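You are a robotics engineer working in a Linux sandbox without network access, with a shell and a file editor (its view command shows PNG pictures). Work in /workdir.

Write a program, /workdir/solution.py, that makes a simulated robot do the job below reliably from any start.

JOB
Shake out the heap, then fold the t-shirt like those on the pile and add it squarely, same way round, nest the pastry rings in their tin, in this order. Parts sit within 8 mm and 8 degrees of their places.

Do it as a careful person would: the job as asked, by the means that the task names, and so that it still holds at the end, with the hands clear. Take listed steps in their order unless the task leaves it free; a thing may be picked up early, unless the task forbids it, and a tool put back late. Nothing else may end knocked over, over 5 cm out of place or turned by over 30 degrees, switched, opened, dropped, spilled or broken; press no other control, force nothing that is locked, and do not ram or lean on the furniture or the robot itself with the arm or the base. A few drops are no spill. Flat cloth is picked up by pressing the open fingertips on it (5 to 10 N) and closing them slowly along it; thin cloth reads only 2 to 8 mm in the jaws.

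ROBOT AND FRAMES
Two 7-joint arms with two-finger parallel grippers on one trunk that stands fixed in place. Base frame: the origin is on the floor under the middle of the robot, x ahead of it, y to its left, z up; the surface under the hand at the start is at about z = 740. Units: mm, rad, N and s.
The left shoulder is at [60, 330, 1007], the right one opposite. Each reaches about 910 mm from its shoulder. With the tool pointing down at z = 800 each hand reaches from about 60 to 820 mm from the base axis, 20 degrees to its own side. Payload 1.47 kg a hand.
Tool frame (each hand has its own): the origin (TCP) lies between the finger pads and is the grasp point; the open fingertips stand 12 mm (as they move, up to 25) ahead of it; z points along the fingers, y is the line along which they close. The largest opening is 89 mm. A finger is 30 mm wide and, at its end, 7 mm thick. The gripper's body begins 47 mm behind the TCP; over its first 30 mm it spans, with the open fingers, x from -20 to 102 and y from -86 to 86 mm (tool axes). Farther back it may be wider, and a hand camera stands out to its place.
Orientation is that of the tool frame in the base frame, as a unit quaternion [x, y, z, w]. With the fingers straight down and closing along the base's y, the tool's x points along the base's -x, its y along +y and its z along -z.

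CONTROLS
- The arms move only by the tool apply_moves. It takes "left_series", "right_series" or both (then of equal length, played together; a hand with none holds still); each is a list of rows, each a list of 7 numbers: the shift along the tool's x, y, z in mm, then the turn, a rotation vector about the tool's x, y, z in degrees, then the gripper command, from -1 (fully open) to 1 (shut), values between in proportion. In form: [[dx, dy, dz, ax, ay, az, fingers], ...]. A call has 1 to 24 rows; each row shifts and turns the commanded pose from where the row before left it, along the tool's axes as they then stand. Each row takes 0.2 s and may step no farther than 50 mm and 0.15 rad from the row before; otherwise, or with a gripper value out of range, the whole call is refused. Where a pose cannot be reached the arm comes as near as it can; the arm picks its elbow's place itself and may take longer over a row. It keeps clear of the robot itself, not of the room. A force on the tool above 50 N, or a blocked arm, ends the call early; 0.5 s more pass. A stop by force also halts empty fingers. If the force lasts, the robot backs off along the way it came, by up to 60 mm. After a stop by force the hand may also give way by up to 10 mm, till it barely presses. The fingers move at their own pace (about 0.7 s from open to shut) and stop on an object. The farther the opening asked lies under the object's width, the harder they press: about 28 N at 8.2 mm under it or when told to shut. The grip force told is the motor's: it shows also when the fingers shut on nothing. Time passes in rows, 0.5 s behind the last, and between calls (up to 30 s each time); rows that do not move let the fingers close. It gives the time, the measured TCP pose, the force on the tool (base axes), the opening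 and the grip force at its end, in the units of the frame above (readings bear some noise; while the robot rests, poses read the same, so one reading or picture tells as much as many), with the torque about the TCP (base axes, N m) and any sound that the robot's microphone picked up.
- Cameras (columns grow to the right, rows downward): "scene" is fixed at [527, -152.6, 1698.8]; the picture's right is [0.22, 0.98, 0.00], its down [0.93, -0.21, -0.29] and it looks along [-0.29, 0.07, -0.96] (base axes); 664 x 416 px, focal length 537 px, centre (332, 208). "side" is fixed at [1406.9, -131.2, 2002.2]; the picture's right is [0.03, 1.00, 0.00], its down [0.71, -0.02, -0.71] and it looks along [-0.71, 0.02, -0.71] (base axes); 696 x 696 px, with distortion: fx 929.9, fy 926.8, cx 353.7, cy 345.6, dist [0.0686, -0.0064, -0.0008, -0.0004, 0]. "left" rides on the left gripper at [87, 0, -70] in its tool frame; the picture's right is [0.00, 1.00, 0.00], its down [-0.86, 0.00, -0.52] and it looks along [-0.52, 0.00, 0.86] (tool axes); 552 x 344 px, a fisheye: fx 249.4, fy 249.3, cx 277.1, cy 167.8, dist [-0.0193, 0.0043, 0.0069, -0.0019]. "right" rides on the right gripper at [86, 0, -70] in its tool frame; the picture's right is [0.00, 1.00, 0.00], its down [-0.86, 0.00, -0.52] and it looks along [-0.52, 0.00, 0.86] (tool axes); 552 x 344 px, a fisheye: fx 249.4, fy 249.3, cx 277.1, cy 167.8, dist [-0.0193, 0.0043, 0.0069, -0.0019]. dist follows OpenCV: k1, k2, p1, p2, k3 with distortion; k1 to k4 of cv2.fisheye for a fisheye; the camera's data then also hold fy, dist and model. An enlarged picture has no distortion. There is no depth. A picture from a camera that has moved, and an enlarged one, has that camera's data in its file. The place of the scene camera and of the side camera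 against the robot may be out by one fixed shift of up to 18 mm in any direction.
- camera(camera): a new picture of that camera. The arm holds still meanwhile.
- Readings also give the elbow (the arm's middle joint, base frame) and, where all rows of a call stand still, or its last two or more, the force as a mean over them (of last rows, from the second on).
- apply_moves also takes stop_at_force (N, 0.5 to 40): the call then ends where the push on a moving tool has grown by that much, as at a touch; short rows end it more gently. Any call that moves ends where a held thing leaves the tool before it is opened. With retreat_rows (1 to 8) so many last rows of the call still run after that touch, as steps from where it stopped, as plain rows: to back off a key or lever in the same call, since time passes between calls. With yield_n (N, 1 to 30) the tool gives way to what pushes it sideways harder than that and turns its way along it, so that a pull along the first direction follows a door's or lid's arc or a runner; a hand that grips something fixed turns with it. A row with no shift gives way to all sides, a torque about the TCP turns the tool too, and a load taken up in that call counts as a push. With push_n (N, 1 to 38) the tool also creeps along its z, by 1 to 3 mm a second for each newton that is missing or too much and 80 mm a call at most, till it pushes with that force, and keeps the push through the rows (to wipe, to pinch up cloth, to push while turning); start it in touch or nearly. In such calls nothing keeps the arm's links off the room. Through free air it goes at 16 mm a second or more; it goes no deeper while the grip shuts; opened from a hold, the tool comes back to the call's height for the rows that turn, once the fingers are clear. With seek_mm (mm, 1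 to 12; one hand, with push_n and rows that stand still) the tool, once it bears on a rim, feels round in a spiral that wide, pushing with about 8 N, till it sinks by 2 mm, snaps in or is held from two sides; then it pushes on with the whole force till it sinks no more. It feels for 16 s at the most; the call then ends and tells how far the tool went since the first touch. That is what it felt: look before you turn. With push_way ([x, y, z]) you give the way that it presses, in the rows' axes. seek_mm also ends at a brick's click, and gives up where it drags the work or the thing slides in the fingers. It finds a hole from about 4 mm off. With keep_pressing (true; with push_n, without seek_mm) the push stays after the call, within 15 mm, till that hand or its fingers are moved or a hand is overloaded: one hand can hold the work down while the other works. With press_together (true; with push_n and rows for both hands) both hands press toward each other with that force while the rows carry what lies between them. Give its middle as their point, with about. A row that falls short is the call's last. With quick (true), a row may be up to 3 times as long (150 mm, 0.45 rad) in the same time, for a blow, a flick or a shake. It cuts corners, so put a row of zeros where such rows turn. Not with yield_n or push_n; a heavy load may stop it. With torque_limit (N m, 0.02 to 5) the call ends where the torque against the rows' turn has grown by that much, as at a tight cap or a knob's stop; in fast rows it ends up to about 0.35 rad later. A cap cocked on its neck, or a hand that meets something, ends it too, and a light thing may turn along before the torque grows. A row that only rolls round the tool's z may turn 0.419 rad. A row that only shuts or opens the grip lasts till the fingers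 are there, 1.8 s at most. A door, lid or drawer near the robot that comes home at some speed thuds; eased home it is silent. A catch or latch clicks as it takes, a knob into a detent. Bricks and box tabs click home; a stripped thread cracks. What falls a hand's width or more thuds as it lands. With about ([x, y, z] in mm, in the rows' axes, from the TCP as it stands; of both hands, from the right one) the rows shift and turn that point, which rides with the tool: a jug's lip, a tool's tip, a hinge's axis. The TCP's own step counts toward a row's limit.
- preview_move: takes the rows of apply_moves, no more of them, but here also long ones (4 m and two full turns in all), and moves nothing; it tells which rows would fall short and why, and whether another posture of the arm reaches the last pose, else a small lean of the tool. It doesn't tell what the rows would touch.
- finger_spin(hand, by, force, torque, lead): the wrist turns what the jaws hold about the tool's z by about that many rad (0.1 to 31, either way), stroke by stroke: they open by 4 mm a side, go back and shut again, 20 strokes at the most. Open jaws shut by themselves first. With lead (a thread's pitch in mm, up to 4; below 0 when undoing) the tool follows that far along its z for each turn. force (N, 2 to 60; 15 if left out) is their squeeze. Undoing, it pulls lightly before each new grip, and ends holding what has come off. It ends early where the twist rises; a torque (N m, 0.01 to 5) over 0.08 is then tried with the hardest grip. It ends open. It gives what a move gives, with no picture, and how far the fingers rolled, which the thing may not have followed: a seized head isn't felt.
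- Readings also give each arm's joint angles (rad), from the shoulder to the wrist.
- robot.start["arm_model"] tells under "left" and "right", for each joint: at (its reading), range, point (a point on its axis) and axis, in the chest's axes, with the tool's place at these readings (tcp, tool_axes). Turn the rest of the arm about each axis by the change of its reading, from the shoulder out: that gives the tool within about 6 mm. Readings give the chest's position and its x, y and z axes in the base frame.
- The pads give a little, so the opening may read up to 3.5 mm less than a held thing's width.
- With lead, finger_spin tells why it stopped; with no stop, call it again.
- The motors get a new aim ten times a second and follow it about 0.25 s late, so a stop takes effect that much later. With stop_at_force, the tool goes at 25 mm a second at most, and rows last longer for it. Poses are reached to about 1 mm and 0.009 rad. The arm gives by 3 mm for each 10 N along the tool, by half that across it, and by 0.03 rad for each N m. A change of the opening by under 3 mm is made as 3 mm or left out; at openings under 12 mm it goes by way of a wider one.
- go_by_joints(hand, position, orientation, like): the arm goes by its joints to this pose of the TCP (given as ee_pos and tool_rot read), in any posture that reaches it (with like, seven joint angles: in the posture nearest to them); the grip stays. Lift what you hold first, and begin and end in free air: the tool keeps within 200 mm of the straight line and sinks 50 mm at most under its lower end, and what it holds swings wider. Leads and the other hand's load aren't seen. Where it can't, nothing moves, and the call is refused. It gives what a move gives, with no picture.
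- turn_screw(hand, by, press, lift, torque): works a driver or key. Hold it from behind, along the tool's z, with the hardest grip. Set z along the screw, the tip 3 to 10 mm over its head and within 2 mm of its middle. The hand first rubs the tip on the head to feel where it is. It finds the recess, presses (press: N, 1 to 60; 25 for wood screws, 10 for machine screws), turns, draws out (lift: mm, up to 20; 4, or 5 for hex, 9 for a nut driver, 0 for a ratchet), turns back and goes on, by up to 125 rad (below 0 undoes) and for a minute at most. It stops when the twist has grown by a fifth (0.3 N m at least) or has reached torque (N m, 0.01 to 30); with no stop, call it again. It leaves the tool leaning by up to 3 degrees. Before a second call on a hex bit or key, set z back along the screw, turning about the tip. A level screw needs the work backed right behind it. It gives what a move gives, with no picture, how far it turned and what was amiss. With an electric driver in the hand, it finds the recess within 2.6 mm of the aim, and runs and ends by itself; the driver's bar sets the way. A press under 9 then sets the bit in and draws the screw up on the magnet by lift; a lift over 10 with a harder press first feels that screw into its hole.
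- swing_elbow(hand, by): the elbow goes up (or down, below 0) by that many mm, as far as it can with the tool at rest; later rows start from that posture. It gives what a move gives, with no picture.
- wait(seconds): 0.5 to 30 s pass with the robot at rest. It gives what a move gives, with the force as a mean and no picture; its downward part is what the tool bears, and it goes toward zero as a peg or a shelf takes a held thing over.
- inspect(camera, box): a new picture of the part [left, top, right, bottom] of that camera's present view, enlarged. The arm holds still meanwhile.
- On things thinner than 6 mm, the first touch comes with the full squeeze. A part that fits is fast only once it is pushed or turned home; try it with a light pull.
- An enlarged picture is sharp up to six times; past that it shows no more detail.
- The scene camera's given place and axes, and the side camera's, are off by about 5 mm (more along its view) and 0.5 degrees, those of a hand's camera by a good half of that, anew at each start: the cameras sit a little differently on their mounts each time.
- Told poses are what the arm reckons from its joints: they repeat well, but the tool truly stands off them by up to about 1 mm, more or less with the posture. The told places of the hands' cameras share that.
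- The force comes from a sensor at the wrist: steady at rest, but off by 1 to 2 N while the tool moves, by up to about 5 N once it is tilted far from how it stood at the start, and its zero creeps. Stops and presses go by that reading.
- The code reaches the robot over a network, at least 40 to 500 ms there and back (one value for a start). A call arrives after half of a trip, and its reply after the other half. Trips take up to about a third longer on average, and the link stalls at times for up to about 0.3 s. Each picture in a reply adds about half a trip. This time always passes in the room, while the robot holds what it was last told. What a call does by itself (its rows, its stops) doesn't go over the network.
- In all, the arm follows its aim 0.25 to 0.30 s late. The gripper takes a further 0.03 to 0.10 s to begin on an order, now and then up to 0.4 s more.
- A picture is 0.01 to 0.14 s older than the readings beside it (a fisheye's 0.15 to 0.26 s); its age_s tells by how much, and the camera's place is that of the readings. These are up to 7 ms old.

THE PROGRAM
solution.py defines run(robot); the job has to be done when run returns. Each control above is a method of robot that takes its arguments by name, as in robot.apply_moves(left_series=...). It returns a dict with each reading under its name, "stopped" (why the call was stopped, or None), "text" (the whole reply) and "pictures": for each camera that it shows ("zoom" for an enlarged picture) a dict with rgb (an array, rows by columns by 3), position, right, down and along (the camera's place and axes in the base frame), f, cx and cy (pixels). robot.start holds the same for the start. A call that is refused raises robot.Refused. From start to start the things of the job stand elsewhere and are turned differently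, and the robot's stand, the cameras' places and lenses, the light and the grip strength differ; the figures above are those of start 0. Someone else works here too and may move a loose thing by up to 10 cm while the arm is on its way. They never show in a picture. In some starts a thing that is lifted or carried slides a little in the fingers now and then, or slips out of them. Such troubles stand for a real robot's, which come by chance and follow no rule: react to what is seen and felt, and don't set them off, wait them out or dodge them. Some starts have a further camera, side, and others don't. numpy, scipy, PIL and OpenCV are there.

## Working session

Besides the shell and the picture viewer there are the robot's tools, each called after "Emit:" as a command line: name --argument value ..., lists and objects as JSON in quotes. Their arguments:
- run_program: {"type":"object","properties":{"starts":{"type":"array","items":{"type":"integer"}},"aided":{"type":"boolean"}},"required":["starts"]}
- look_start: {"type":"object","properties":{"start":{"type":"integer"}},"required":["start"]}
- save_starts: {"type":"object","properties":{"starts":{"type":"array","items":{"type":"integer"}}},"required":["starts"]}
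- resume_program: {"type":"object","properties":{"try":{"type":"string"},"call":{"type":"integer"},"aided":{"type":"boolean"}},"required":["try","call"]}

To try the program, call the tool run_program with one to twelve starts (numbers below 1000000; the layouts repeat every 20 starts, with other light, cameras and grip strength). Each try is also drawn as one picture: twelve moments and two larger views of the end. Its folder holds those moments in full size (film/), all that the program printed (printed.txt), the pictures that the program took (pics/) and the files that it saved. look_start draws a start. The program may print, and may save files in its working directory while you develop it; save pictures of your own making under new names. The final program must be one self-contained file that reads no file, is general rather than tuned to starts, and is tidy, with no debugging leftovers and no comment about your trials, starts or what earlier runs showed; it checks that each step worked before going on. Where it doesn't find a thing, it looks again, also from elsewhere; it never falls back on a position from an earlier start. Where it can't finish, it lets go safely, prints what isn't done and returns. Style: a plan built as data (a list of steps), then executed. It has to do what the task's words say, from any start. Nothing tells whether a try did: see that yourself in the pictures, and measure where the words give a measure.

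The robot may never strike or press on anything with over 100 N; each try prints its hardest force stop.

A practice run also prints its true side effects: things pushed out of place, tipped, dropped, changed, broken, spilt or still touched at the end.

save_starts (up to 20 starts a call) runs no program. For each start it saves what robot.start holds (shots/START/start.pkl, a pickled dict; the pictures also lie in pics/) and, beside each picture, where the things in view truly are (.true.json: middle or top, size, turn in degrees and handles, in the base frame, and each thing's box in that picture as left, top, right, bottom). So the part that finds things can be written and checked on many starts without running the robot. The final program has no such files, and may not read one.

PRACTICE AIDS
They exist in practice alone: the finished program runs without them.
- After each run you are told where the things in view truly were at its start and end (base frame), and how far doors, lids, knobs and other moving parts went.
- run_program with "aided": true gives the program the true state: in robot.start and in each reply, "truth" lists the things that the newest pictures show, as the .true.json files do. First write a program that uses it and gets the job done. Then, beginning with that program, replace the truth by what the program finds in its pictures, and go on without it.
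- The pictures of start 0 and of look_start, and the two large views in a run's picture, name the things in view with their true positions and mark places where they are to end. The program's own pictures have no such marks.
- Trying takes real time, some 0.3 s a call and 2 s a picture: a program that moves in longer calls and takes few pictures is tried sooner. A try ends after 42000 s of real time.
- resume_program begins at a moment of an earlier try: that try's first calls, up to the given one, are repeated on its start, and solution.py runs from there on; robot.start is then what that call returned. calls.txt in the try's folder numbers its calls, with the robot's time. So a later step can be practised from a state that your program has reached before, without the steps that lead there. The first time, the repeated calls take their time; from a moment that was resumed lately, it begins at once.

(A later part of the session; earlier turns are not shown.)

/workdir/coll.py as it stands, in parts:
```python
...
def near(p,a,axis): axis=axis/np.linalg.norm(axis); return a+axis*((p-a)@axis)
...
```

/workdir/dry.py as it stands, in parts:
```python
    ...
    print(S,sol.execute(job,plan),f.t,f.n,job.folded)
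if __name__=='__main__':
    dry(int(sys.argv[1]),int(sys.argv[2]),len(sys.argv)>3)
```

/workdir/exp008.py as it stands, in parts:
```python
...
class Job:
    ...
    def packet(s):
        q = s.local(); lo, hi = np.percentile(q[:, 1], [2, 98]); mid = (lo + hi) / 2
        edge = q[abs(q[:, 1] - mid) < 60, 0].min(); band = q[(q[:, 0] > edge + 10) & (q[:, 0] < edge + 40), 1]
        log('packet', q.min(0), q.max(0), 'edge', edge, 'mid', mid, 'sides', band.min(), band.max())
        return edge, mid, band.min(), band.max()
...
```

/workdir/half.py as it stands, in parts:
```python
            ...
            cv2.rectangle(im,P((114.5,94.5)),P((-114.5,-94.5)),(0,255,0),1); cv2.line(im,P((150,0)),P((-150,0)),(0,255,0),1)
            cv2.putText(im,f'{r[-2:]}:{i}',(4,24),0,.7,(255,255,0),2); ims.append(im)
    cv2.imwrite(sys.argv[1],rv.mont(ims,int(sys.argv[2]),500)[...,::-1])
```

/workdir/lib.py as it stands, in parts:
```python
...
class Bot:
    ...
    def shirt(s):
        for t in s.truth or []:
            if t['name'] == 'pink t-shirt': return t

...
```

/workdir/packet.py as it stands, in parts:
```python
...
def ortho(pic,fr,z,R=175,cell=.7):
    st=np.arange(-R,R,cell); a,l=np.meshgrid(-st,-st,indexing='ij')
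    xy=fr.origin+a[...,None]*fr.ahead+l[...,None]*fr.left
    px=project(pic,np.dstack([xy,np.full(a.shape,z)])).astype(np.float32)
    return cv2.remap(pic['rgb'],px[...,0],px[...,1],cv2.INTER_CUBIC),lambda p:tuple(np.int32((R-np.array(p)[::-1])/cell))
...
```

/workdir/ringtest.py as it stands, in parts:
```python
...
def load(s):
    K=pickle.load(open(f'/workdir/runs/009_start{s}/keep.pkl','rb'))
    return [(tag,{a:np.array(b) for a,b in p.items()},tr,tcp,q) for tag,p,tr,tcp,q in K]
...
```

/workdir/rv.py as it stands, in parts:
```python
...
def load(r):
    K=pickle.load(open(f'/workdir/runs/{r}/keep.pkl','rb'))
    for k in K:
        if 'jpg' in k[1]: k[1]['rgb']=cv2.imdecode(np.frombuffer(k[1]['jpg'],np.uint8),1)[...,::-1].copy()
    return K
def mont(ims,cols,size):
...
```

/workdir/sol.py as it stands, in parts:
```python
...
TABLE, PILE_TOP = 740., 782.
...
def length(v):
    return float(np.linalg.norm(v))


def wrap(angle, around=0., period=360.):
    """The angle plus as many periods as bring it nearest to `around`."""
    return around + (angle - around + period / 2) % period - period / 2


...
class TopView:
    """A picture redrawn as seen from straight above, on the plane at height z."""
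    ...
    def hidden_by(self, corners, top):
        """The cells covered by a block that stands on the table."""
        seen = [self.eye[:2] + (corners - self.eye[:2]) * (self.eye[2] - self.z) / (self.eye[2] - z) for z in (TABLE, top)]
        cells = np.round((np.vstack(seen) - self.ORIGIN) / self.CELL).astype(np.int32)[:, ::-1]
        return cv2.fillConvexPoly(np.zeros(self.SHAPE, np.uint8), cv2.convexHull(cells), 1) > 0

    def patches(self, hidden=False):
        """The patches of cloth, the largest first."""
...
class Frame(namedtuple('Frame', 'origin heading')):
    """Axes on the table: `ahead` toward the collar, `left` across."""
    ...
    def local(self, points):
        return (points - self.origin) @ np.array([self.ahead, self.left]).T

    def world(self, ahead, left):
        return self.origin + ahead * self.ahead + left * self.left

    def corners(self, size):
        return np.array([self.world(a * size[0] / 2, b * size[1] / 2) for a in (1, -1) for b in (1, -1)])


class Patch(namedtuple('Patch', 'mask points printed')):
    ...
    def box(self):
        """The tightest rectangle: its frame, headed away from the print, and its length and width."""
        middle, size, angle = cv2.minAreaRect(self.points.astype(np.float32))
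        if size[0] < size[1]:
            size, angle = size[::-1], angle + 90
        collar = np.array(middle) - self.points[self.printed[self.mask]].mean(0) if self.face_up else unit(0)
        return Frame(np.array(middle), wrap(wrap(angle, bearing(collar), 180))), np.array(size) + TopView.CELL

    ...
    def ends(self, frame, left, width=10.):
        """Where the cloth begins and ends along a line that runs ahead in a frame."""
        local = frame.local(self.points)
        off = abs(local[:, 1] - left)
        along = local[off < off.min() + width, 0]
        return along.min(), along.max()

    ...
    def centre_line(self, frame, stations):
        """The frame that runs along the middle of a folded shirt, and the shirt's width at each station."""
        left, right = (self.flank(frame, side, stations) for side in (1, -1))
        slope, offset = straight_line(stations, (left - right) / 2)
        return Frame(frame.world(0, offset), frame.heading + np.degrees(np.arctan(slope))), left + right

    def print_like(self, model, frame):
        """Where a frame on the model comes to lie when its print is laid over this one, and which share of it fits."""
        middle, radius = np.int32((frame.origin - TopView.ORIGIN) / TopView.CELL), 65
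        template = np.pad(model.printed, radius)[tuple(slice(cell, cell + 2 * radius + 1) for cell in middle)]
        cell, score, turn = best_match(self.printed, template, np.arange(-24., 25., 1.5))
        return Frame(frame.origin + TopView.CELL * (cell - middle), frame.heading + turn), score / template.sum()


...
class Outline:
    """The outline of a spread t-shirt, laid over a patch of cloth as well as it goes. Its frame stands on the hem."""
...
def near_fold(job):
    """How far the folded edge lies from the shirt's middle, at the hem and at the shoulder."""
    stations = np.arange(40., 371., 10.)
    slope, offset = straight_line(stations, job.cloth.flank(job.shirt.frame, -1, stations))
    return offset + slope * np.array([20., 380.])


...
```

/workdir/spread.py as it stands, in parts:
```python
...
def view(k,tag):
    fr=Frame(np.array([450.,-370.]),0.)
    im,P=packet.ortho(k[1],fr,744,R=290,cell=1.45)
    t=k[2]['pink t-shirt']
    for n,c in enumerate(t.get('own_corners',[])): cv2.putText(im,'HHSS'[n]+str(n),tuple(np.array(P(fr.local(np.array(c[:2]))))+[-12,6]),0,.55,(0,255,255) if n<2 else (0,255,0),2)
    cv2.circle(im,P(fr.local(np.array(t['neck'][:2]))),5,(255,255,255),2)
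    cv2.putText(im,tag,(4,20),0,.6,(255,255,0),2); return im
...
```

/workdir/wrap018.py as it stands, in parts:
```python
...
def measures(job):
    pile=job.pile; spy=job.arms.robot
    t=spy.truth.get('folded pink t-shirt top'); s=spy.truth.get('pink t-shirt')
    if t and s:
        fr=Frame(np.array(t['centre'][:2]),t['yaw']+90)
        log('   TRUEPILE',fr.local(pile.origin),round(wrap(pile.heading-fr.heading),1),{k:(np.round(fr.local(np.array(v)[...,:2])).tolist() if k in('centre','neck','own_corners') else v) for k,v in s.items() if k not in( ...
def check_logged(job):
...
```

Emit:
run_program --starts '[69,70,71,72,73,74,75]'

```text
start 69: the program ran to its end; ended at 324 s after 147 calls; force stops 0; side effects: none; picture: runs/019_start69/film.png
truly, at the start (base frame, mm): pink t-shirt middle [494.0, -325.0, 775.0], its own corners (two of the hem, then the upper outer ends) [[428.0, -321.0, 741.0], [486.0, -320.0, 741.0], [528.0, -420.0, 741.0], [439.0, -247.0, 746.0]], the middle of its top edge [580.0, -326.0, 750.0], 19% lying open; ring tin middle [406.0, -55.0, 751.0], turned -115.0 degrees; largest pastry ring middle [486.0, 119.0, 756.0], turned -67.0 degrees; large pastry ring middle [310.0, -75.0, 756.0], turned -91.0 degrees; medium pastry ring middle [307.0, 16.0, 756.0], turned -82.0 degrees; small pastry ring middle [382.0, 51.0, 756.0], turned -100.0 degrees; smallest pastry ring middle [303.0, 138.0, 756.0], turned -63.0 degrees; espresso cup middle [353.0, -638.0, 764.0], turned 90.0 degrees; white truffle middle [283.0, -615.0, 753.0], turned -90.0 degrees; folded pink t-shirt middle [675.0, -4.0, 771.0], turned -92.0 degrees; folded pink t-shirt middle [674.0, -3.0, 750.0], turned -94.0 degrees
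truly, at the end (base frame, mm): pink t-shirt middle [667.0, -8.0, 794.0], its own corners (two of the hem, then the upper outer ends) [[763.0, 6.0, 785.0], [744.0, -48.0, 789.0], [704.0, 22.0, 790.0], [728.0, -48.0, 805.0]], the middle of its top edge [787.0, 2.0, 783.0], 28% lying open; ring tin middle [406.0, -55.0, 751.0], turned -115.0 degrees; largest pastry ring middle [405.0, -55.0, 760.0], turned -91.0 degrees; large pastry ring middle [404.0, -56.0, 760.0], turned -81.0 degrees; medium pastry ring middle [404.0, -55.0, 760.0], turned -78.0 degrees; small pastry ring middle [405.0, -56.0, 760.0], turned -107.0 degrees; smallest pastry ring middle [404.0, -56.0, 760.0], turned -68.0 degrees; espresso cup middle [353.0, -638.0, 764.0], turned 90.0 degrees; white truffle middle [283.0, -619.0, 753.0], turned -88.0 degrees; mini tartlet middle [283.0, -688.0, 751.0], turned -90.0 degrees; mini canele middle [355.0, -725.0, 756.0], turned -90.0 degrees; pistachio cake middle [283.0, -765.0, 749.0], turned -90.0 degrees; mousse glass middle [355.0, -800.0, 763.0], turned -90.0 degrees; folded pink t-shirt middle [673.0, -4.0, 771.0], turned -92.0 degrees
Done.

start 70: the program ran to its end; ended at 316 s after 140 calls; force stops 0; side effects: none; picture: runs/019_start70/film.png
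truly, at the start (base frame, mm): pink t-shirt middle [494.0, -325.0, 775.0], its own corners (two of the hem, then the upper outer ends) [[428.0, -321.0, 741.0], [486.0, -320.0, 741.0], [528.0, -420.0, 741.0], [439.0, -247.0, 746.0]], the middle of its top edge [580.0, -326.0, 750.0], 19% lying open; ring tin middle [393.0, -26.0, 751.0], turned -69.0 degrees; largest pastry ring middle [399.0, 65.0, 756.0], turned -93.0 degrees; large pastry ring middle [286.0, -22.0, 756.0], turned -81.0 degrees; medium pastry ring middle [294.0, 86.0, 756.0], turned -95.0 degrees; small pastry ring middle [390.0, 162.0, 756.0], turned -97.0 degrees; smallest pastry ring middle [301.0, 144.0, 756.0], turned -118.0 degrees; folded pink t-shirt middle [627.0, 59.0, 771.0], turned -90.0 degrees; folded pink t-shirt middle [625.0, 62.0, 750.0], turned -92.0 degrees
truly, at the end (base frame, mm): pink t-shirt middle [614.0, 54.0, 797.0], its own corners (two of the hem, then the upper outer ends) [[688.0, 74.0, 783.0], [662.0, -2.0, 783.0], [666.0, 91.0, 795.0], [669.0, 23.0, 804.0]], the middle of its top edge [741.0, 47.0, 783.0], 29% lying open; ring tin middle [393.0, -26.0, 751.0], turned -69.0 degrees; largest pastry ring middle [393.0, -26.0, 760.0], turned -92.0 degrees; large pastry ring middle [393.0, -27.0, 760.0], turned -70.0 degrees; medium pastry ring middle [392.0, -26.0, 760.0], turned -90.0 degrees; small pastry ring middle [391.0, -26.0, 760.0], turned -123.0 degrees; smallest pastry ring middle [391.0, -26.0, 760.0], turned -123.0 degrees; espresso cup middle [353.0, -638.0, 764.0], turned 90.0 degrees; white truffle middle [283.0, -617.0, 753.0], turned -90.0 degrees; mini tartlet middle [283.0, -688.0, 751.0], turned -90.0 degrees; folded pink t-shirt middle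 [627.0, 59.0, 771.0], turned -90.0 degrees; mini canele middle [355.0, -725.0, 756.0], turned -90.0 degrees; folded pink t-shirt middle [625.0, 62.0, 750.0], turned -92.0 degrees; pistachio cake middle [283.0, -765.0, 749.0], turned -90.0 degrees; mousse glass middle [355.0, -800.0, 763.0], turned -90.0 degrees
Done.

start 71: the program ran to its end; ended at 337 s after 154 calls; force stops 0; side effects: none; picture: runs/019_start71/film.png
truly, at the start (base frame, mm): pink t-shirt middle [494.0, -325.0, 775.0], its own corners (two of the hem, then the upper outer ends) [[428.0, -321.0, 741.0], [486.0, -320.0, 741.0], [528.0, -420.0, 741.0], [439.0, -247.0, 746.0]], the middle of its top edge [580.0, -326.0, 750.0], 19% lying open; ring tin middle [427.0, -69.0, 751.0], turned -86.0 degrees; largest pastry ring middle [394.0, 66.0, 756.0], turned -117.0 degrees; large pastry ring middle [343.0, -31.0, 756.0], turned -80.0 degrees; medium pastry ring middle [307.0, 86.0, 756.0], turned -80.0 degrees; small pastry ring middle [468.0, 90.0, 756.0], turned -95.0 degrees; smallest pastry ring middle [304.0, 140.0, 756.0], turned -83.0 degrees; folded pink t-shirt middle [644.0, -44.0, 771.0], turned -89.0 degrees; folded pink t-shirt middle [643.0, -41.0, 750.0], turned -91.0 degrees
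truly, at the end (base frame, mm): pink t-shirt middle [646.0, -53.0, 794.0], its own corners (two of the hem, then the upper outer ends) [[718.0, -7.0, 784.0], [721.0, -136.0, 784.0], [691.0, -45.0, 799.0], [689.0, -69.0, 802.0]], the middle of its top edge [766.0, -52.0, 779.0], 32% lying open; ring tin middle [427.0, -69.0, 751.0], turned -86.0 degrees; largest pastry ring middle [426.0, -69.0, 760.0], turned -125.0 degrees; large pastry ring middle [426.0, -69.0, 760.0], turned -74.0 degrees; medium pastry ring middle [425.0, -69.0, 760.0], turned -72.0 degrees; small pastry ring middle [425.0, -71.0, 760.0], turned -114.0 degrees; smallest pastry ring middle [425.0, -71.0, 760.0], turned -92.0 degrees; espresso cup middle [353.0, -638.0, 764.0], turned 90.0 degrees; white truffle middle [284.0, -617.0, 753.0], turned -89.0 degrees; mini tartlet middle [283.0, -688.0, 751.0], turned -90.0 degrees; mini canele middle [355.0, -725.0, 756.0], turned -90.0 degrees; folded pink t-shirt middle [644.0, -44.0, 771.0], turned -89.0 degrees; folded pink t-shirt middle [643.0, -41.0, 750.0], turned -91.0 degrees; pistachio cake middle [283.0, -765.0, 749.0], turned -90.0 degrees; mousse glass middle [355.0, -800.0, 763.0], turned -90.0 degrees
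Done.

start 72: the program ran to its end; ended at 360 s after 164 calls; force stops 0; side effects: none; picture: runs/019_start72/film.png
truly, at the start (base frame, mm): pink t-shirt middle [486.0, -335.0, 775.0], its own corners (two of the hem, then the upper outer ends) [[552.0, -339.0, 741.0], [494.0, -340.0, 741.0], [451.0, -241.0, 741.0], [541.0, -414.0, 746.0]], the middle of its top edge [400.0, -335.0, 750.0], 19% lying open; ring tin middle [427.0, -44.0, 751.0], turned -120.0 degrees; largest pastry ring middle [483.0, 97.0, 756.0], turned -105.0 degrees; large pastry ring middle [302.0, -33.0, 756.0], turned -91.0 degrees; medium pastry ring middle [360.0, 61.0, 756.0], turned -91.0 degrees; small pastry ring middle [405.0, 166.0, 756.0], turned -90.0 degrees; smallest pastry ring middle [249.0, 1.0, 756.0], turned -86.0 degrees; folded pink t-shirt middle [690.0, 15.0, 771.0], turned -107.0 degrees; folded pink t-shirt middle [688.0, 19.0, 750.0], turned -109.0 degrees
truly, at the end (base frame, mm): pink t-shirt middle [679.0, 10.0, 795.0], its own corners (two of the hem, then the upper outer ends) [[762.0, 27.0, 786.0], [726.0, -63.0, 785.0], [725.0, 18.0, 796.0], [726.0, -47.0, 803.0]], the middle of its top edge [795.0, -35.0, 783.0], 30% lying open; ring tin middle [427.0, -44.0, 751.0], turned -120.0 degrees; largest pastry ring middle [427.0, -44.0, 760.0], turned -121.0 degrees; large pastry ring middle [427.0, -43.0, 760.0], turned -81.0 degrees; medium pastry ring middle [427.0, -43.0, 760.0], turned -90.0 degrees; small pastry ring middle [425.0, -43.0, 760.0], turned -99.0 degrees; smallest pastry ring middle [426.0, -41.0, 760.0], turned -67.0 degrees; espresso cup middle [353.0, -638.0, 764.0], turned 90.0 degrees; white truffle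 middle [283.0, -617.0, 753.0], turned -89.0 degrees; mini tartlet middle [283.0, -688.0, 751.0], turned -90.0 degrees; mini canele middle [355.0, -725.0, 756.0], turned -90.0 degrees; pistachio cake middle [283.0, -765.0, 749.0], turned -90.0 degrees; mousse glass middle [355.0, -800.0, 763.0], turned -90.0 degrees
nest the 30 mm ring: the fingers did not get hold of the ring
Done.

start 73: the program ran to its end; ended at 350 s after 138 calls; force stops 0; side effects: none; picture: runs/019_start73/film.png
truly, at the start (base frame, mm): pink t-shirt middle [486.0, -335.0, 775.0], its own corners (two of the hem, then the upper outer ends) [[552.0, -339.0, 741.0], [494.0, -340.0, 741.0], [451.0, -241.0, 741.0], [541.0, -414.0, 746.0]], the middle of its top edge [400.0, -335.0, 750.0], 19% lying open; ring tin middle [385.0, -50.0, 751.0], turned -83.0 degrees; largest pastry ring middle [372.0, 52.0, 756.0], turned -70.0 degrees; large pastry ring middle [288.0, -25.0, 756.0], turned -95.0 degrees; medium pastry ring middle [269.0, 77.0, 756.0], turned -74.0 degrees; small pastry ring middle [446.0, 115.0, 756.0], turned -81.0 degrees; smallest pastry ring middle [405.0, 161.0, 756.0], turned -64.0 degrees; folded pink t-shirt middle [627.0, 33.0, 771.0], turned -76.0 degrees; folded pink t-shirt middle [626.0, 43.0, 750.0], turned -79.0 degrees
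truly, at the end (base frame, mm): pink t-shirt middle [626.0, 25.0, 793.0], its own corners (two of the hem, then the upper outer ends) [[716.0, 85.0, 785.0], [724.0, -19.0, 788.0], [653.0, 38.0, 786.0], [681.0, 9.0, 801.0]], the middle of its top edge [737.0, 56.0, 783.0], 31% lying open; ring tin middle [385.0, -50.0, 751.0], turned -83.0 degrees; largest pastry ring middle [384.0, -50.0, 760.0], turned -78.0 degrees; large pastry ring middle [383.0, -50.0, 760.0], turned -91.0 degrees; medium pastry ring middle [382.0, -50.0, 760.0], turned -70.0 degrees; small pastry ring middle [382.0, -51.0, 760.0], turned -97.0 degrees; smallest pastry ring middle [383.0, -51.0, 760.0], turned -97.0 degrees; espresso cup middle [353.0, -638.0, 764.0], turned 90.0 degrees; white truffle middle [283.0, -618.0, 753.0], turned -88.0 degrees; mini tartlet middle [283.0, -688.0, 751.0], turned -90.0 degrees; folded pink t-shirt middle [627.0, 33.0, 771.0], turned -76.0 degrees; mini canele middle [355.0, -725.0, 756.0], turned -90.0 degrees; folded pink t-shirt middle [626.0, 43.0, 750.0], turned -79.0 degrees; pistachio cake middle [283.0, -765.0, 749.0], turned -90.0 degrees; mousse glass middle [355.0, -800.0, 763.0], turned -90.0 degrees
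Done.

start 74: the program ran to its end; ended at 658 s after 251 calls; force stops 0; side effects: none; picture: runs/019_start74/film.png
truly, at the start (base frame, mm): pink t-shirt middle [494.0, -325.0, 775.0], its own corners (two of the hem, then the upper outer ends) [[428.0, -321.0, 741.0], [486.0, -320.0, 741.0], [528.0, -420.0, 741.0], [439.0, -247.0, 746.0]], the middle of its top edge [580.0, -326.0, 750.0], 19% lying open; ring tin middle [404.0, -41.0, 751.0], turned -109.0 degrees; largest pastry ring middle [421.0, 64.0, 756.0], turned -72.0 degrees; large pastry ring middle [302.0, -10.0, 756.0], turned -77.0 degrees; medium pastry ring middle [273.0, 86.0, 756.0], turned -78.0 degrees; small pastry ring middle [493.0, 156.0, 756.0], turned -61.0 degrees; smallest pastry ring middle [336.0, 145.0, 756.0], turned -100.0 degrees; folded pink t-shirt middle [620.0, -33.0, 771.0], turned -98.0 degrees; folded pink t-shirt middle [618.0, -36.0, 750.0], turned -101.0 degrees; espresso cup middle [353.0, -638.0, 764.0], turned 90.0 degrees
truly, at the end (base frame, mm): pink t-shirt middle [602.0, -37.0, 796.0], its own corners (two of the hem, then the upper outer ends) [[687.0, -40.0, 783.0], [668.0, -91.0, 783.0], [636.0, -10.0, 795.0], [657.0, -91.0, 802.0]], the middle of its top edge [724.0, -55.0, 783.0], 29% lying open; ring tin middle [404.0, -41.0, 751.0], turned -109.0 degrees; largest pastry ring middle [404.0, -41.0, 760.0], turned -83.0 degrees; large pastry ring middle [403.0, -41.0, 760.0], turned -68.0 degrees; medium pastry ring middle [404.0, -42.0, 760.0], turned -76.0 degrees; small pastry ring middle [404.0, -41.0, 760.0], turned -89.0 degrees; smallest pastry ring middle [404.0, -39.0, 760.0], turned -118.0 degrees; espresso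 cup middle [353.0, -638.0, 764.0], turned 90.0 degrees; white truffle middle [283.0, -617.0, 753.0], turned -89.0 degrees; mini tartlet middle [283.0, -688.0, 751.0], turned -90.0 degrees; folded pink t-shirt middle [616.0, -33.0, 771.0], turned -99.0 degrees; mini canele middle [355.0, -725.0, 756.0], turned -90.0 degrees; folded pink t-shirt middle [615.0, -35.0, 750.0], turned -101.0 degrees; pistachio cake middle [283.0, -765.0, 749.0], turned -90.0 degrees; mousse glass middle [355.0, -800.0, 763.0], turned -90.0 degrees
lay it flat: the t-shirt does not lie flat
spread the t-shirt: stopped in row 3 (right hand): the held thing left the tool; the commanded pose is now the measured one
spread the t-shirt: the hem does not show
Done.

start 75: the program ran to its end; ended at 495 s after 207 calls; force stops 0; side effects: none; picture: runs/019_start75/film.png
truly, at the start (base frame, mm): pink t-shirt middle [486.0, -335.0, 775.0], its own corners (two of the hem, then the upper outer ends) [[552.0, -339.0, 741.0], [494.0, -340.0, 741.0], [451.0, -241.0, 741.0], [541.0, -414.0, 746.0]], the middle of its top edge [400.0, -335.0, 750.0], 19% lying open; ring tin middle [427.0, -28.0, 751.0], turned -66.0 degrees; largest pastry ring middle [408.0, 83.0, 756.0], turned -96.0 degrees; large pastry ring middle [298.0, -55.0, 756.0], turned -125.0 degrees; medium pastry ring middle [338.0, 50.0, 756.0], turned -81.0 degrees; small pastry ring middle [456.0, 157.0, 756.0], turned -104.0 degrees; smallest pastry ring middle [410.0, 161.0, 756.0], turned -118.0 degrees; folded pink t-shirt middle [639.0, 41.0, 771.0], turned -90.0 degrees; folded pink t-shirt middle [638.0, 44.0, 750.0], turned -92.0 degrees
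truly, at the end (base frame, mm): pink t-shirt middle [627.0, 41.0, 795.0], its own corners (two of the hem, then the upper outer ends) [[691.0, 71.0, 783.0], [709.0, -23.0, 785.0], [673.0, 59.0, 788.0], [694.0, 28.0, 797.0]], the middle of its top edge [747.0, 46.0, 784.0], 30% lying open; ring tin middle [427.0, -28.0, 751.0], turned -66.0 degrees; largest pastry ring middle [426.0, -28.0, 760.0], turned -124.0 degrees; large pastry ring middle [426.0, -28.0, 760.0], turned -112.0 degrees; medium pastry ring middle [425.0, -28.0, 760.0], turned -81.0 degrees; small pastry ring middle [426.0, -29.0, 760.0], turned -119.0 degrees; smallest pastry ring middle [426.0, -29.0, 760.0], turned -137.0 degrees; espresso cup middle [353.0, -638.0, 764.0], turned 90.0 degrees; white truffle middle [284.0, -618.0, 753.0], turned -89.0 degrees; mini tartlet middle [283.0, -688.0, 751.0], turned -90.0 degrees; mini canele middle [355.0, -725.0, 756.0], turned -90.0 degrees; folded pink t-shirt middle [637.0, 42.0, 771.0], turned -89.0 degrees; folded pink t-shirt middle [636.0, 44.0, 750.0], turned -92.0 degrees; pistachio cake middle [283.0, -765.0, 749.0], turned -90.0 degrees; mousse glass middle [355.0, -800.0, 763.0], turned -90.0 degrees
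take the far corner: a pose is out of reach
fold its first side: the first fold does not lie right
Done.
```

```bash
cd /workdir; cmp solution.py sol.py && echo same; for s in 69 70 71 72 73 74 75; do echo $s $(ls runs/019_start$s) $(ls runs/019_start$s/pics 2>/dev/null | wc -l) $(ls runs/019_start$s/film 2>/dev/null | wc -l); done; ls runs/019_start69/film; cat runs/019_start69/pics/005_zoom.json 2>/dev/null | head -c 600
```

```text
same
69 calls.txt film film.png pics printed.txt solution.py 72 12
70 calls.txt film film.png pics printed.txt solution.py 70 12
71 calls.txt film film.png pics printed.txt solution.py 74 12
72 calls.txt film film.png pics printed.txt solution.py 80 12
73 calls.txt film film.png pics printed.txt solution.py 70 12
74 calls.txt film film.png pics printed.txt solution.py 104 12
75 calls.txt film film.png pics printed.txt solution.py 92 12
00_0s.png
01_20s.png
02_43s.png
03_64s.png
04_84s.png
05_104s.png
06_135s.png
07_160s.png
08_191s.png
09_229s.png
10_287s.png
11_324s.png
{"position": [560.5, -0.8, 1258.8], "right": [-0.5523, -0.8337, 0.0023], "down": [-0.8225, 0.5452, 0.1618], "along": [-0.1361, 0.0874, -0.9868], "f": 391.4, "cx": 276.2, "cy": 362.8, "age_s": 0.225}
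```

View /workdir/runs/019_start69/film.png

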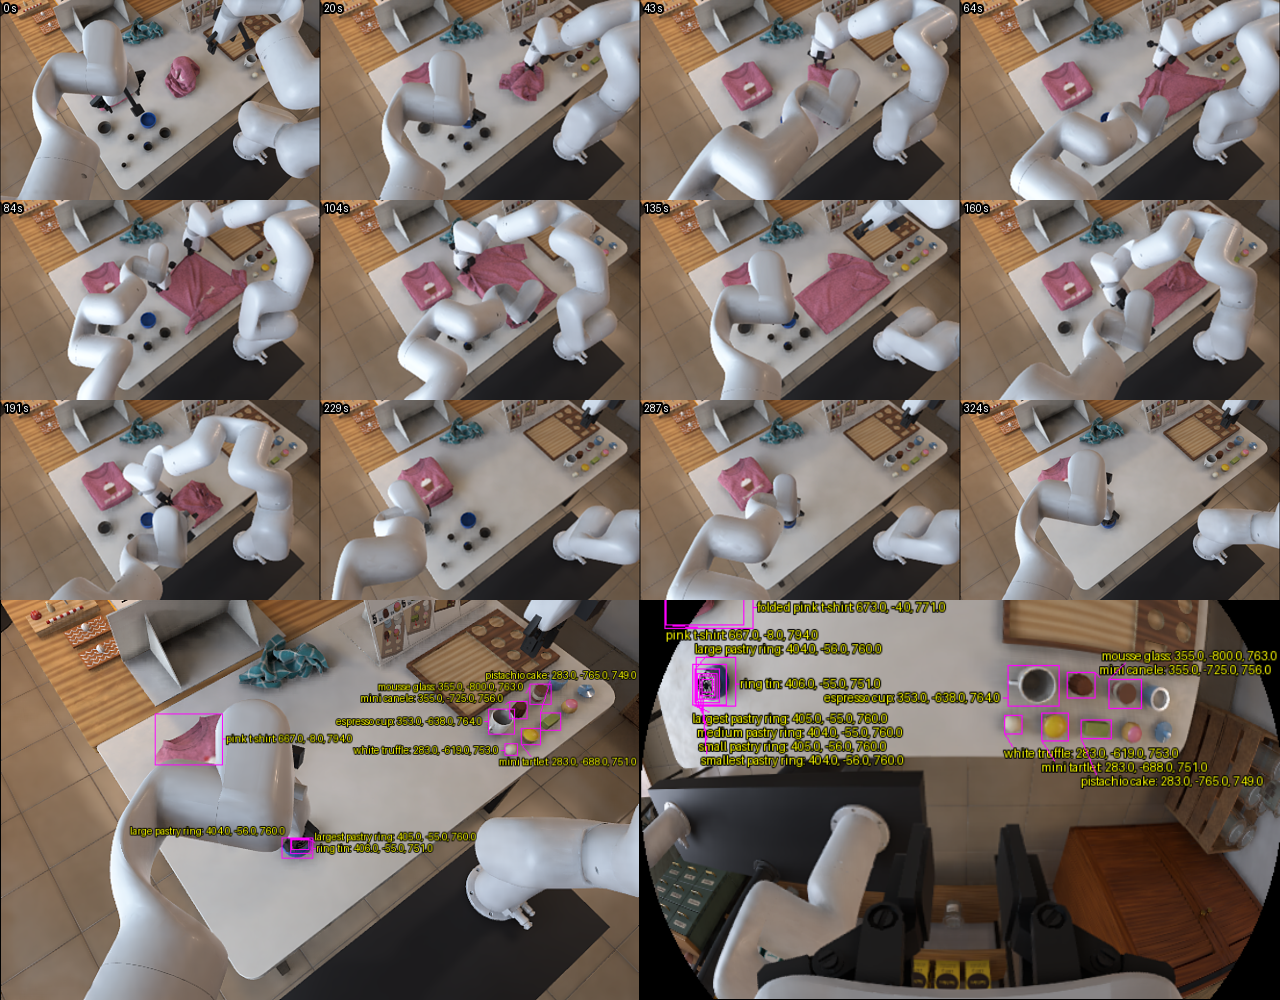

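```bash
cd /workdir; cat > unaided.py <<'E'
"""unaided.py: turns runs/*/pics into keep.pkl, and measures packets against the true end state"""
import sys,glob,json,pickle,os,cv2,numpy as np,rv,packet
from sol import *
# run: pile x, y, yaw; shirt middle; neck; own corners
END={
'019_start69':((673,-4,-92),(667,-8),(787,2),[(763,6),(744,-48),(704,22),(728,-48)]),
'019_start70':((627,59,-90),(614,54),(741,47),[(688,74),(662,-2),(666,91),(669,23)]),
'019_start71':((644,-44,-89),(646,-53),(766,-52),[(718,-7),(721,-136),(691,-45),(689,-69)]),
'019_start72':((690,15,-107),(679,10),(795,-35),[(762,27),(726,-63),(725,18),(726,-47)]),
'019_start73':((627,33,-76),(626,25),(737,56),[(716,85),(724,-19),(653,38),(681,9)]),
'019_start74':((616,-33,-99),(602,-37),(724,-55),[(687,-40),(668,-91),(636,-10),(657,-91)]),
'019_start75':((637,42,-89),(627,41),(747,46),[(691,71),(709,-23),(673,59),(694,28)]),
}
if os.path.exists('ends.py'): exec(open('ends.py').read())
def keep(r):
    if os.path.exists(f'runs/{r}/keep.pkl'): return
    (x,y,yaw),mid,neck,C=END[r]; K=[]
    T={'folded pink t-shirt top':dict(centre=[x,y,771],yaw=yaw),'pink t-shirt':dict(own_corners=[],neck=[0,0,0])}
    for f in sorted(glob.glob(f'runs/{r}/pics/*_zoom.json')):
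        p=json.load(open(f)); p={k:np.array(v) if isinstance(v,list) else v for k,v in p.items()}
        p['jpg']=cv2.imencode('.jpg',cv2.imread(f[:-4]+'png'),[1,95])[1].tobytes()
        K.append((os.path.basename(f)[:3],p,T,int(os.path.basename(f)[:3]),0))
    pickle.dump(K,open(f'runs/{r}/keep.pkl','wb'))
def pile_views(K,fr): return [i for i,k in enumerate(K) if length(k[1]['position'][:2]-fr.origin)<25 and abs(k[1]['position'][2]-1160)<12]
if __name__=='__main__':
    ims=[]
    for r in END:
        if not any(r.startswith(a) for a in sys.argv[2:]): continue
        keep(r); K=rv.load(r); (x,y,yaw),mid,neck,C=END[r]; fr=Frame(np.array([x,y],float),yaw+90.)
        V=pile_views(K,fr); a,b=V[-2:]
        model=[p for p in TopView(K[a][1],772).patches() if p.face_up][0]; est=model.box()[0]
        p=[p for p in TopView(K[b][1],792).patches() if p.face_up][0]
        chest,share=p.print_like(model,est); ext=np.percentile(fr.local(p.points),[.3,99.7],axis=0).T; box,size=p.box()
        print(r,V,'neck',fr.local(np.array(neck)).round(),'mid',fr.local(np.array(mid)).round(),'extent',ext.round().tolist(),'size',np.ptp(ext,axis=1).round(),
              'boxturn',round(wrap(box.heading-fr.heading,0,90),1),'printturn',round(chest.heading-est.heading,1),'fill',round(p.area/size.prod(),2),'pile fill',round(model.area/model.box()[1].prod(),2),
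              'est',(est.local(chest.world(99.5,0))-[99.5,0]).round())
        K[b][2]['pink t-shirt']['own_corners']=C; ims.append(packet.view(K[b],tag=f'{r.split("start")[1]}:{b}'))
    ims.append(packet.view(K[a],772,'pile before'))
    cv2.imwrite(sys.argv[1],rv.mont(ims,4,480)[...,::-1])
E
python3 unaided.py viz/p19.png 019
```

```text
019_start69 [11, 12] neck [114.  10.] mid [-6. -4.] extent [[-111.0, 116.0], [-96.0, 97.0]] size [228. 192.] boxturn 2.0 printturn 0.0 fill 0.87 pile fill 0.92 est [6. 2.]
019_start70 [10, 11] neck [114. -12.] mid [-13.  -5.] extent [[-117.0, 111.0], [-93.0, 91.0]] size [228. 184.] boxturn 0.0 printturn 0.0 fill 0.88 pile fill 0.91 est [16. -2.]
019_start71 [12, 13] neck [122. -10.] mid [ 2. -9.] extent [[-101.0, 125.0], [-112.0, 97.0]] size [226. 209.] boxturn -1.0 printturn -3.0 fill 0.9 pile fill 0.92 est [28.  6.]
019_start72 [12, 13] neck [115. -17.] mid [-9. -8.] extent [[-119.0, 114.0], [-101.0, 93.0]] size [233. 194.] boxturn -1.4 printturn -4.5 fill 0.88 pile fill 0.91 est [19. -8.]
019_start73 [10, 11] neck [112.  -4.] mid [-3. -8.] extent [[-107.0, 116.0], [-110.0, 100.0]] size [223. 210.] boxturn 0.6 printturn 0.0 fill 0.88 pile fill 0.91 est [15.  8.]
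019_start74 [27, 28] neck [110.  -5.] mid [-13.  -6.] extent [[-118.0, 108.0], [-94.0, 88.0]] size [226. 182.] boxturn 0.9 printturn 0.0 fill 0.87 pile fill 0.91 est [ 6. -1.]
019_start75 [21, 22] neck [110.   2.] mid [-10.  -1.] extent [[-122.0, 108.0], [-97.0, 100.0]] size [230. 197.] boxturn 2.4 printturn 4.5 fill 0.88 pile fill 0.93 est [12. 14.]
```

View /workdir/viz/p19.png

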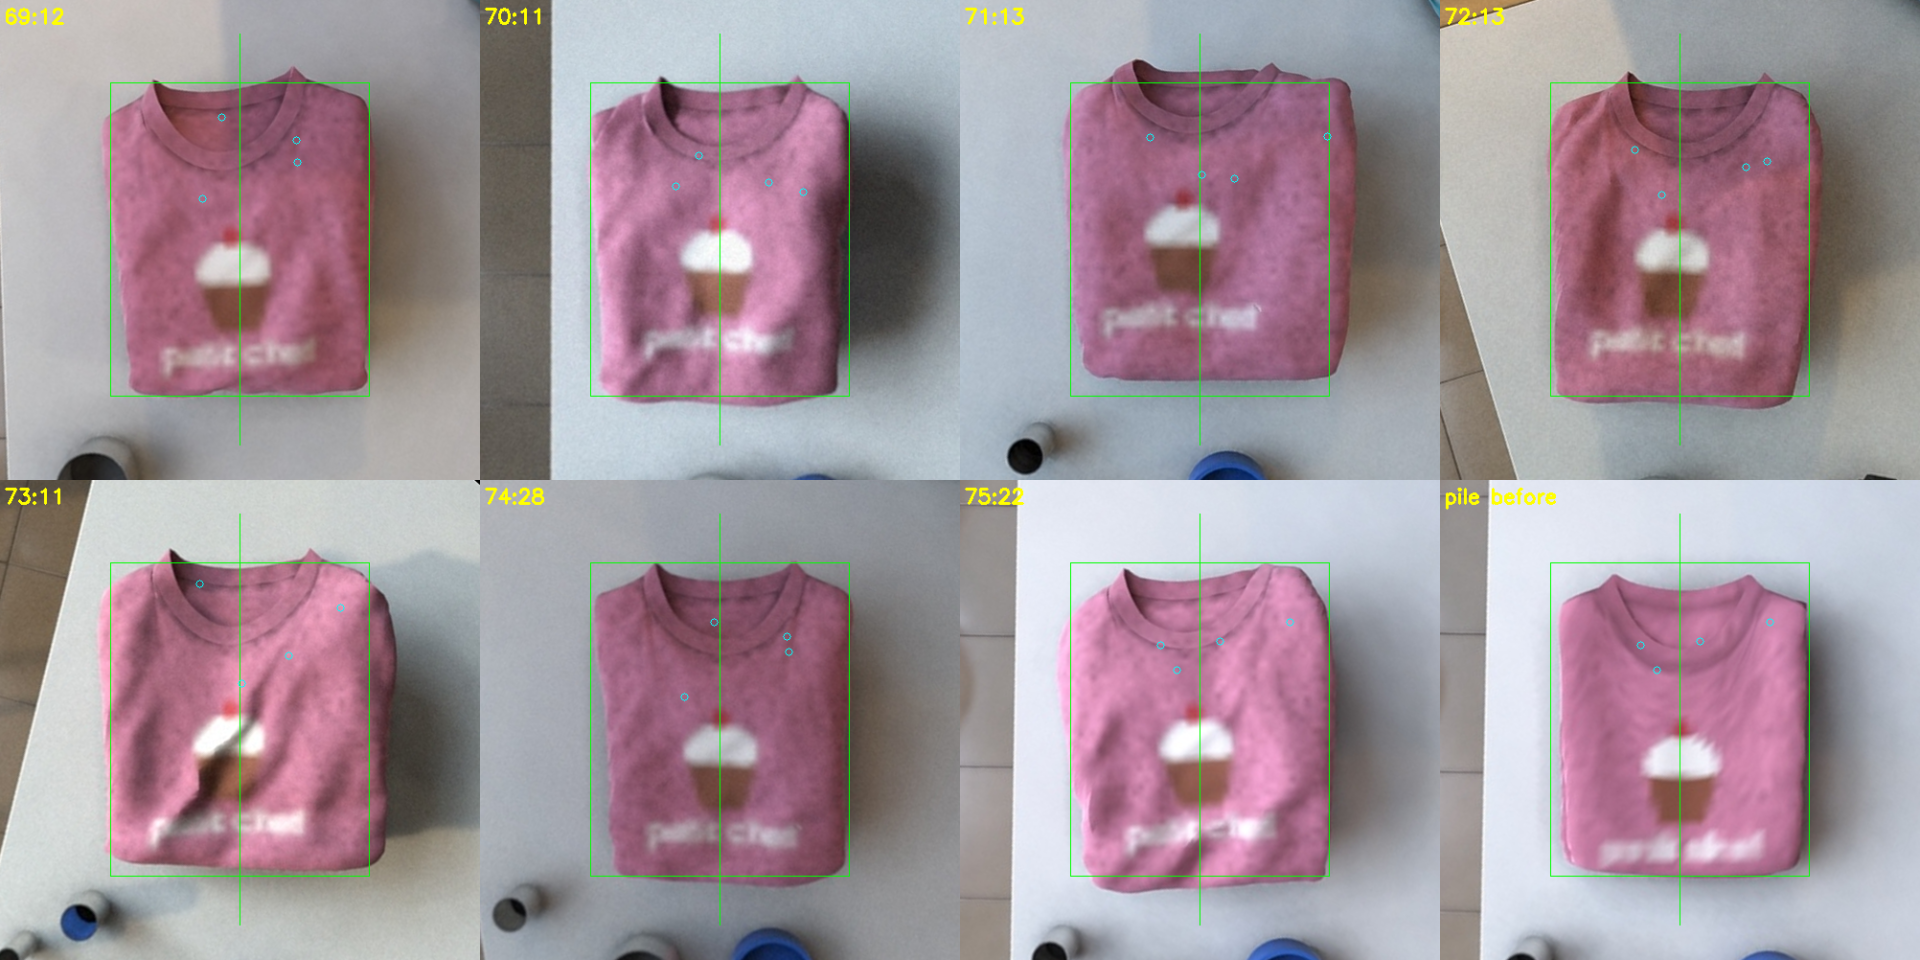

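```bash
cd /workdir; cat > strips.py <<'E'
"""strips.py out run:idx(of the half fold) : first fold, strip, half fold and packet side by side, with measures"""
import sys,cv2,numpy as np,rv,packet
from sol import *
class J: pass
def cloth(k,z=744):
    t=k[2]['folded pink t-shirt top']; pile=Frame(np.array(t['centre'][:2],float),t['yaw']+90)
    v=TopView(k[1],z); return v.patches(v.hidden_by(pile.corners(np.array([240,204.])),PILE_TOP))[0]
if __name__=='__main__':
  rows=[]
  for spec in sys.argv[2:]:
    r,a=spec.split(':'); K=rv.load(r); a=[int(x) for x in a.split(',')]
    i1,i2,i3,i4=a if len(a)==4 else (a[0]-2,a[0]-1,a[0],a[0]+2)
    j=J(); j.cloth=cloth(K[i1]); j.shirt=Outline(j.cloth,-86.,15.); near=near_fold(j)
    c=cloth(K[i2],749); st=c.ends(j.shirt.frame,0,40)[0]+np.arange(20.,371.,10.); f,w=c.centre_line(j.shirt.frame,st)
    h=cloth(K[i3],752); e=h.ends(f,0,40)[0]; g,w2=h.centre_line(f,e+np.arange(30.,181.,6.))
    print(r[-2:],'near',near.round(),'strip',w[[1,9,18,27,34]].round(),'half',w2[[0,8,16,25]].round(),h.box()[1].round(),'turn',round(g.heading-f.heading,1))
    ims=[]
    for i,z in((i1,744),(i2,749),(i3,752)):
        im,P=packet.ortho(K[i][1],Frame(f.world(215,0),f.heading),z,R=260,cell=1.15)
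        for y in(-92,0,92): cv2.line(im,P((250,y)),P((-250,y)),(0,255,0),1)
        im=np.ascontiguousarray(im[:,20:350] if i==i1 else im[:,115:340]); cv2.putText(im,f'{r[-2:]}:{i}',(4,24),0,.7,(255,255,0),2); ims.append(im)
    t=K[i4][2]['folded pink t-shirt top']; im,P=packet.ortho(K[i4][1],Frame(np.array(t['centre'][:2],float),t['yaw']+90),792,R=260,cell=1.15)
    cv2.rectangle(im,P((114.5,94.5)),P((-114.5,-94.5)),(0,255,0),1); ims.append(im[:,115:340][:,::-1]); rows.append(np.hstack(ims))
  if len(rows)%2: rows.append(rows[0]*0)
  cv2.imwrite(sys.argv[1],np.vstack([np.hstack(rows[k:k+2]) for k in range(0,len(rows),2)])[...,::-1])
E
python3 strips.py viz/st19.png 019_start69:10 019_start70:9 019_start71:11 019_start72:11 019_start73:9 019_start74:26 019_start75:20; python3 strips.py /tmp/x.png 018_start62:7,8,12,19 018_start63:7,8,12,19 018_start64:7,8,12,19 018_start67:9,10,14,21 018_start68:9,10,14,21
```

```text
69 near [85. 88.] strip [169. 176. 177. 179. 181.] half [182. 180. 182. 184.] [225. 189.] turn 0.3
70 near [82. 96.] strip [171. 175. 173. 175. 177.] half [177. 179. 181. 177.] [234. 184.] turn -3.8
71 near [ 90. 104.] strip [183. 187. 197. 203. 203.] half [199. 209. 209. 201.] [238. 215.] turn 1.9
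72 near [85. 96.] strip [171. 171. 177. 179. 183.] half [181. 181. 183. 181.] [230. 186.] turn -3.4
73 near [87. 97.] strip [186. 188. 196. 198. 198.] half [204. 204. 204. 200.] [227. 210.] turn -6.4
74 near [81. 90.] strip [172. 175. 174. 177. 181.] half [176. 176. 178. 182.] [232. 186.] turn 0.3
75 near [ 86. 107.] strip [177. 181. 187. 193. 195.] half [189. 193. 197. 197.] [228. 200.] turn -2.4
62 near [70. 88.] strip [159. 163. 167. 173. 175.] half [169. 173. 177. 181.] [221. 183.] turn 0.0
63 near [ 68. 104.] strip [166. 176. 184. 190. 192.] half [189. 191. 197. 199.] [228. 200.] turn -6.4
64 near [80. 88.] strip [165. 175. 179. 183. 185.] half [181. 185. 187. 187.] [233. 190.] turn -8.9
67 near [71. 83.] strip [141. 153. 159. 163. 165.] half [160. 164. 166. 165.] [222. 169.] turn -3.8
68 near [71. 78.] strip [149. 163. 163. 166. 169.] half [175. 169. 173. 171.] [225. 178.] turn -8.6
```

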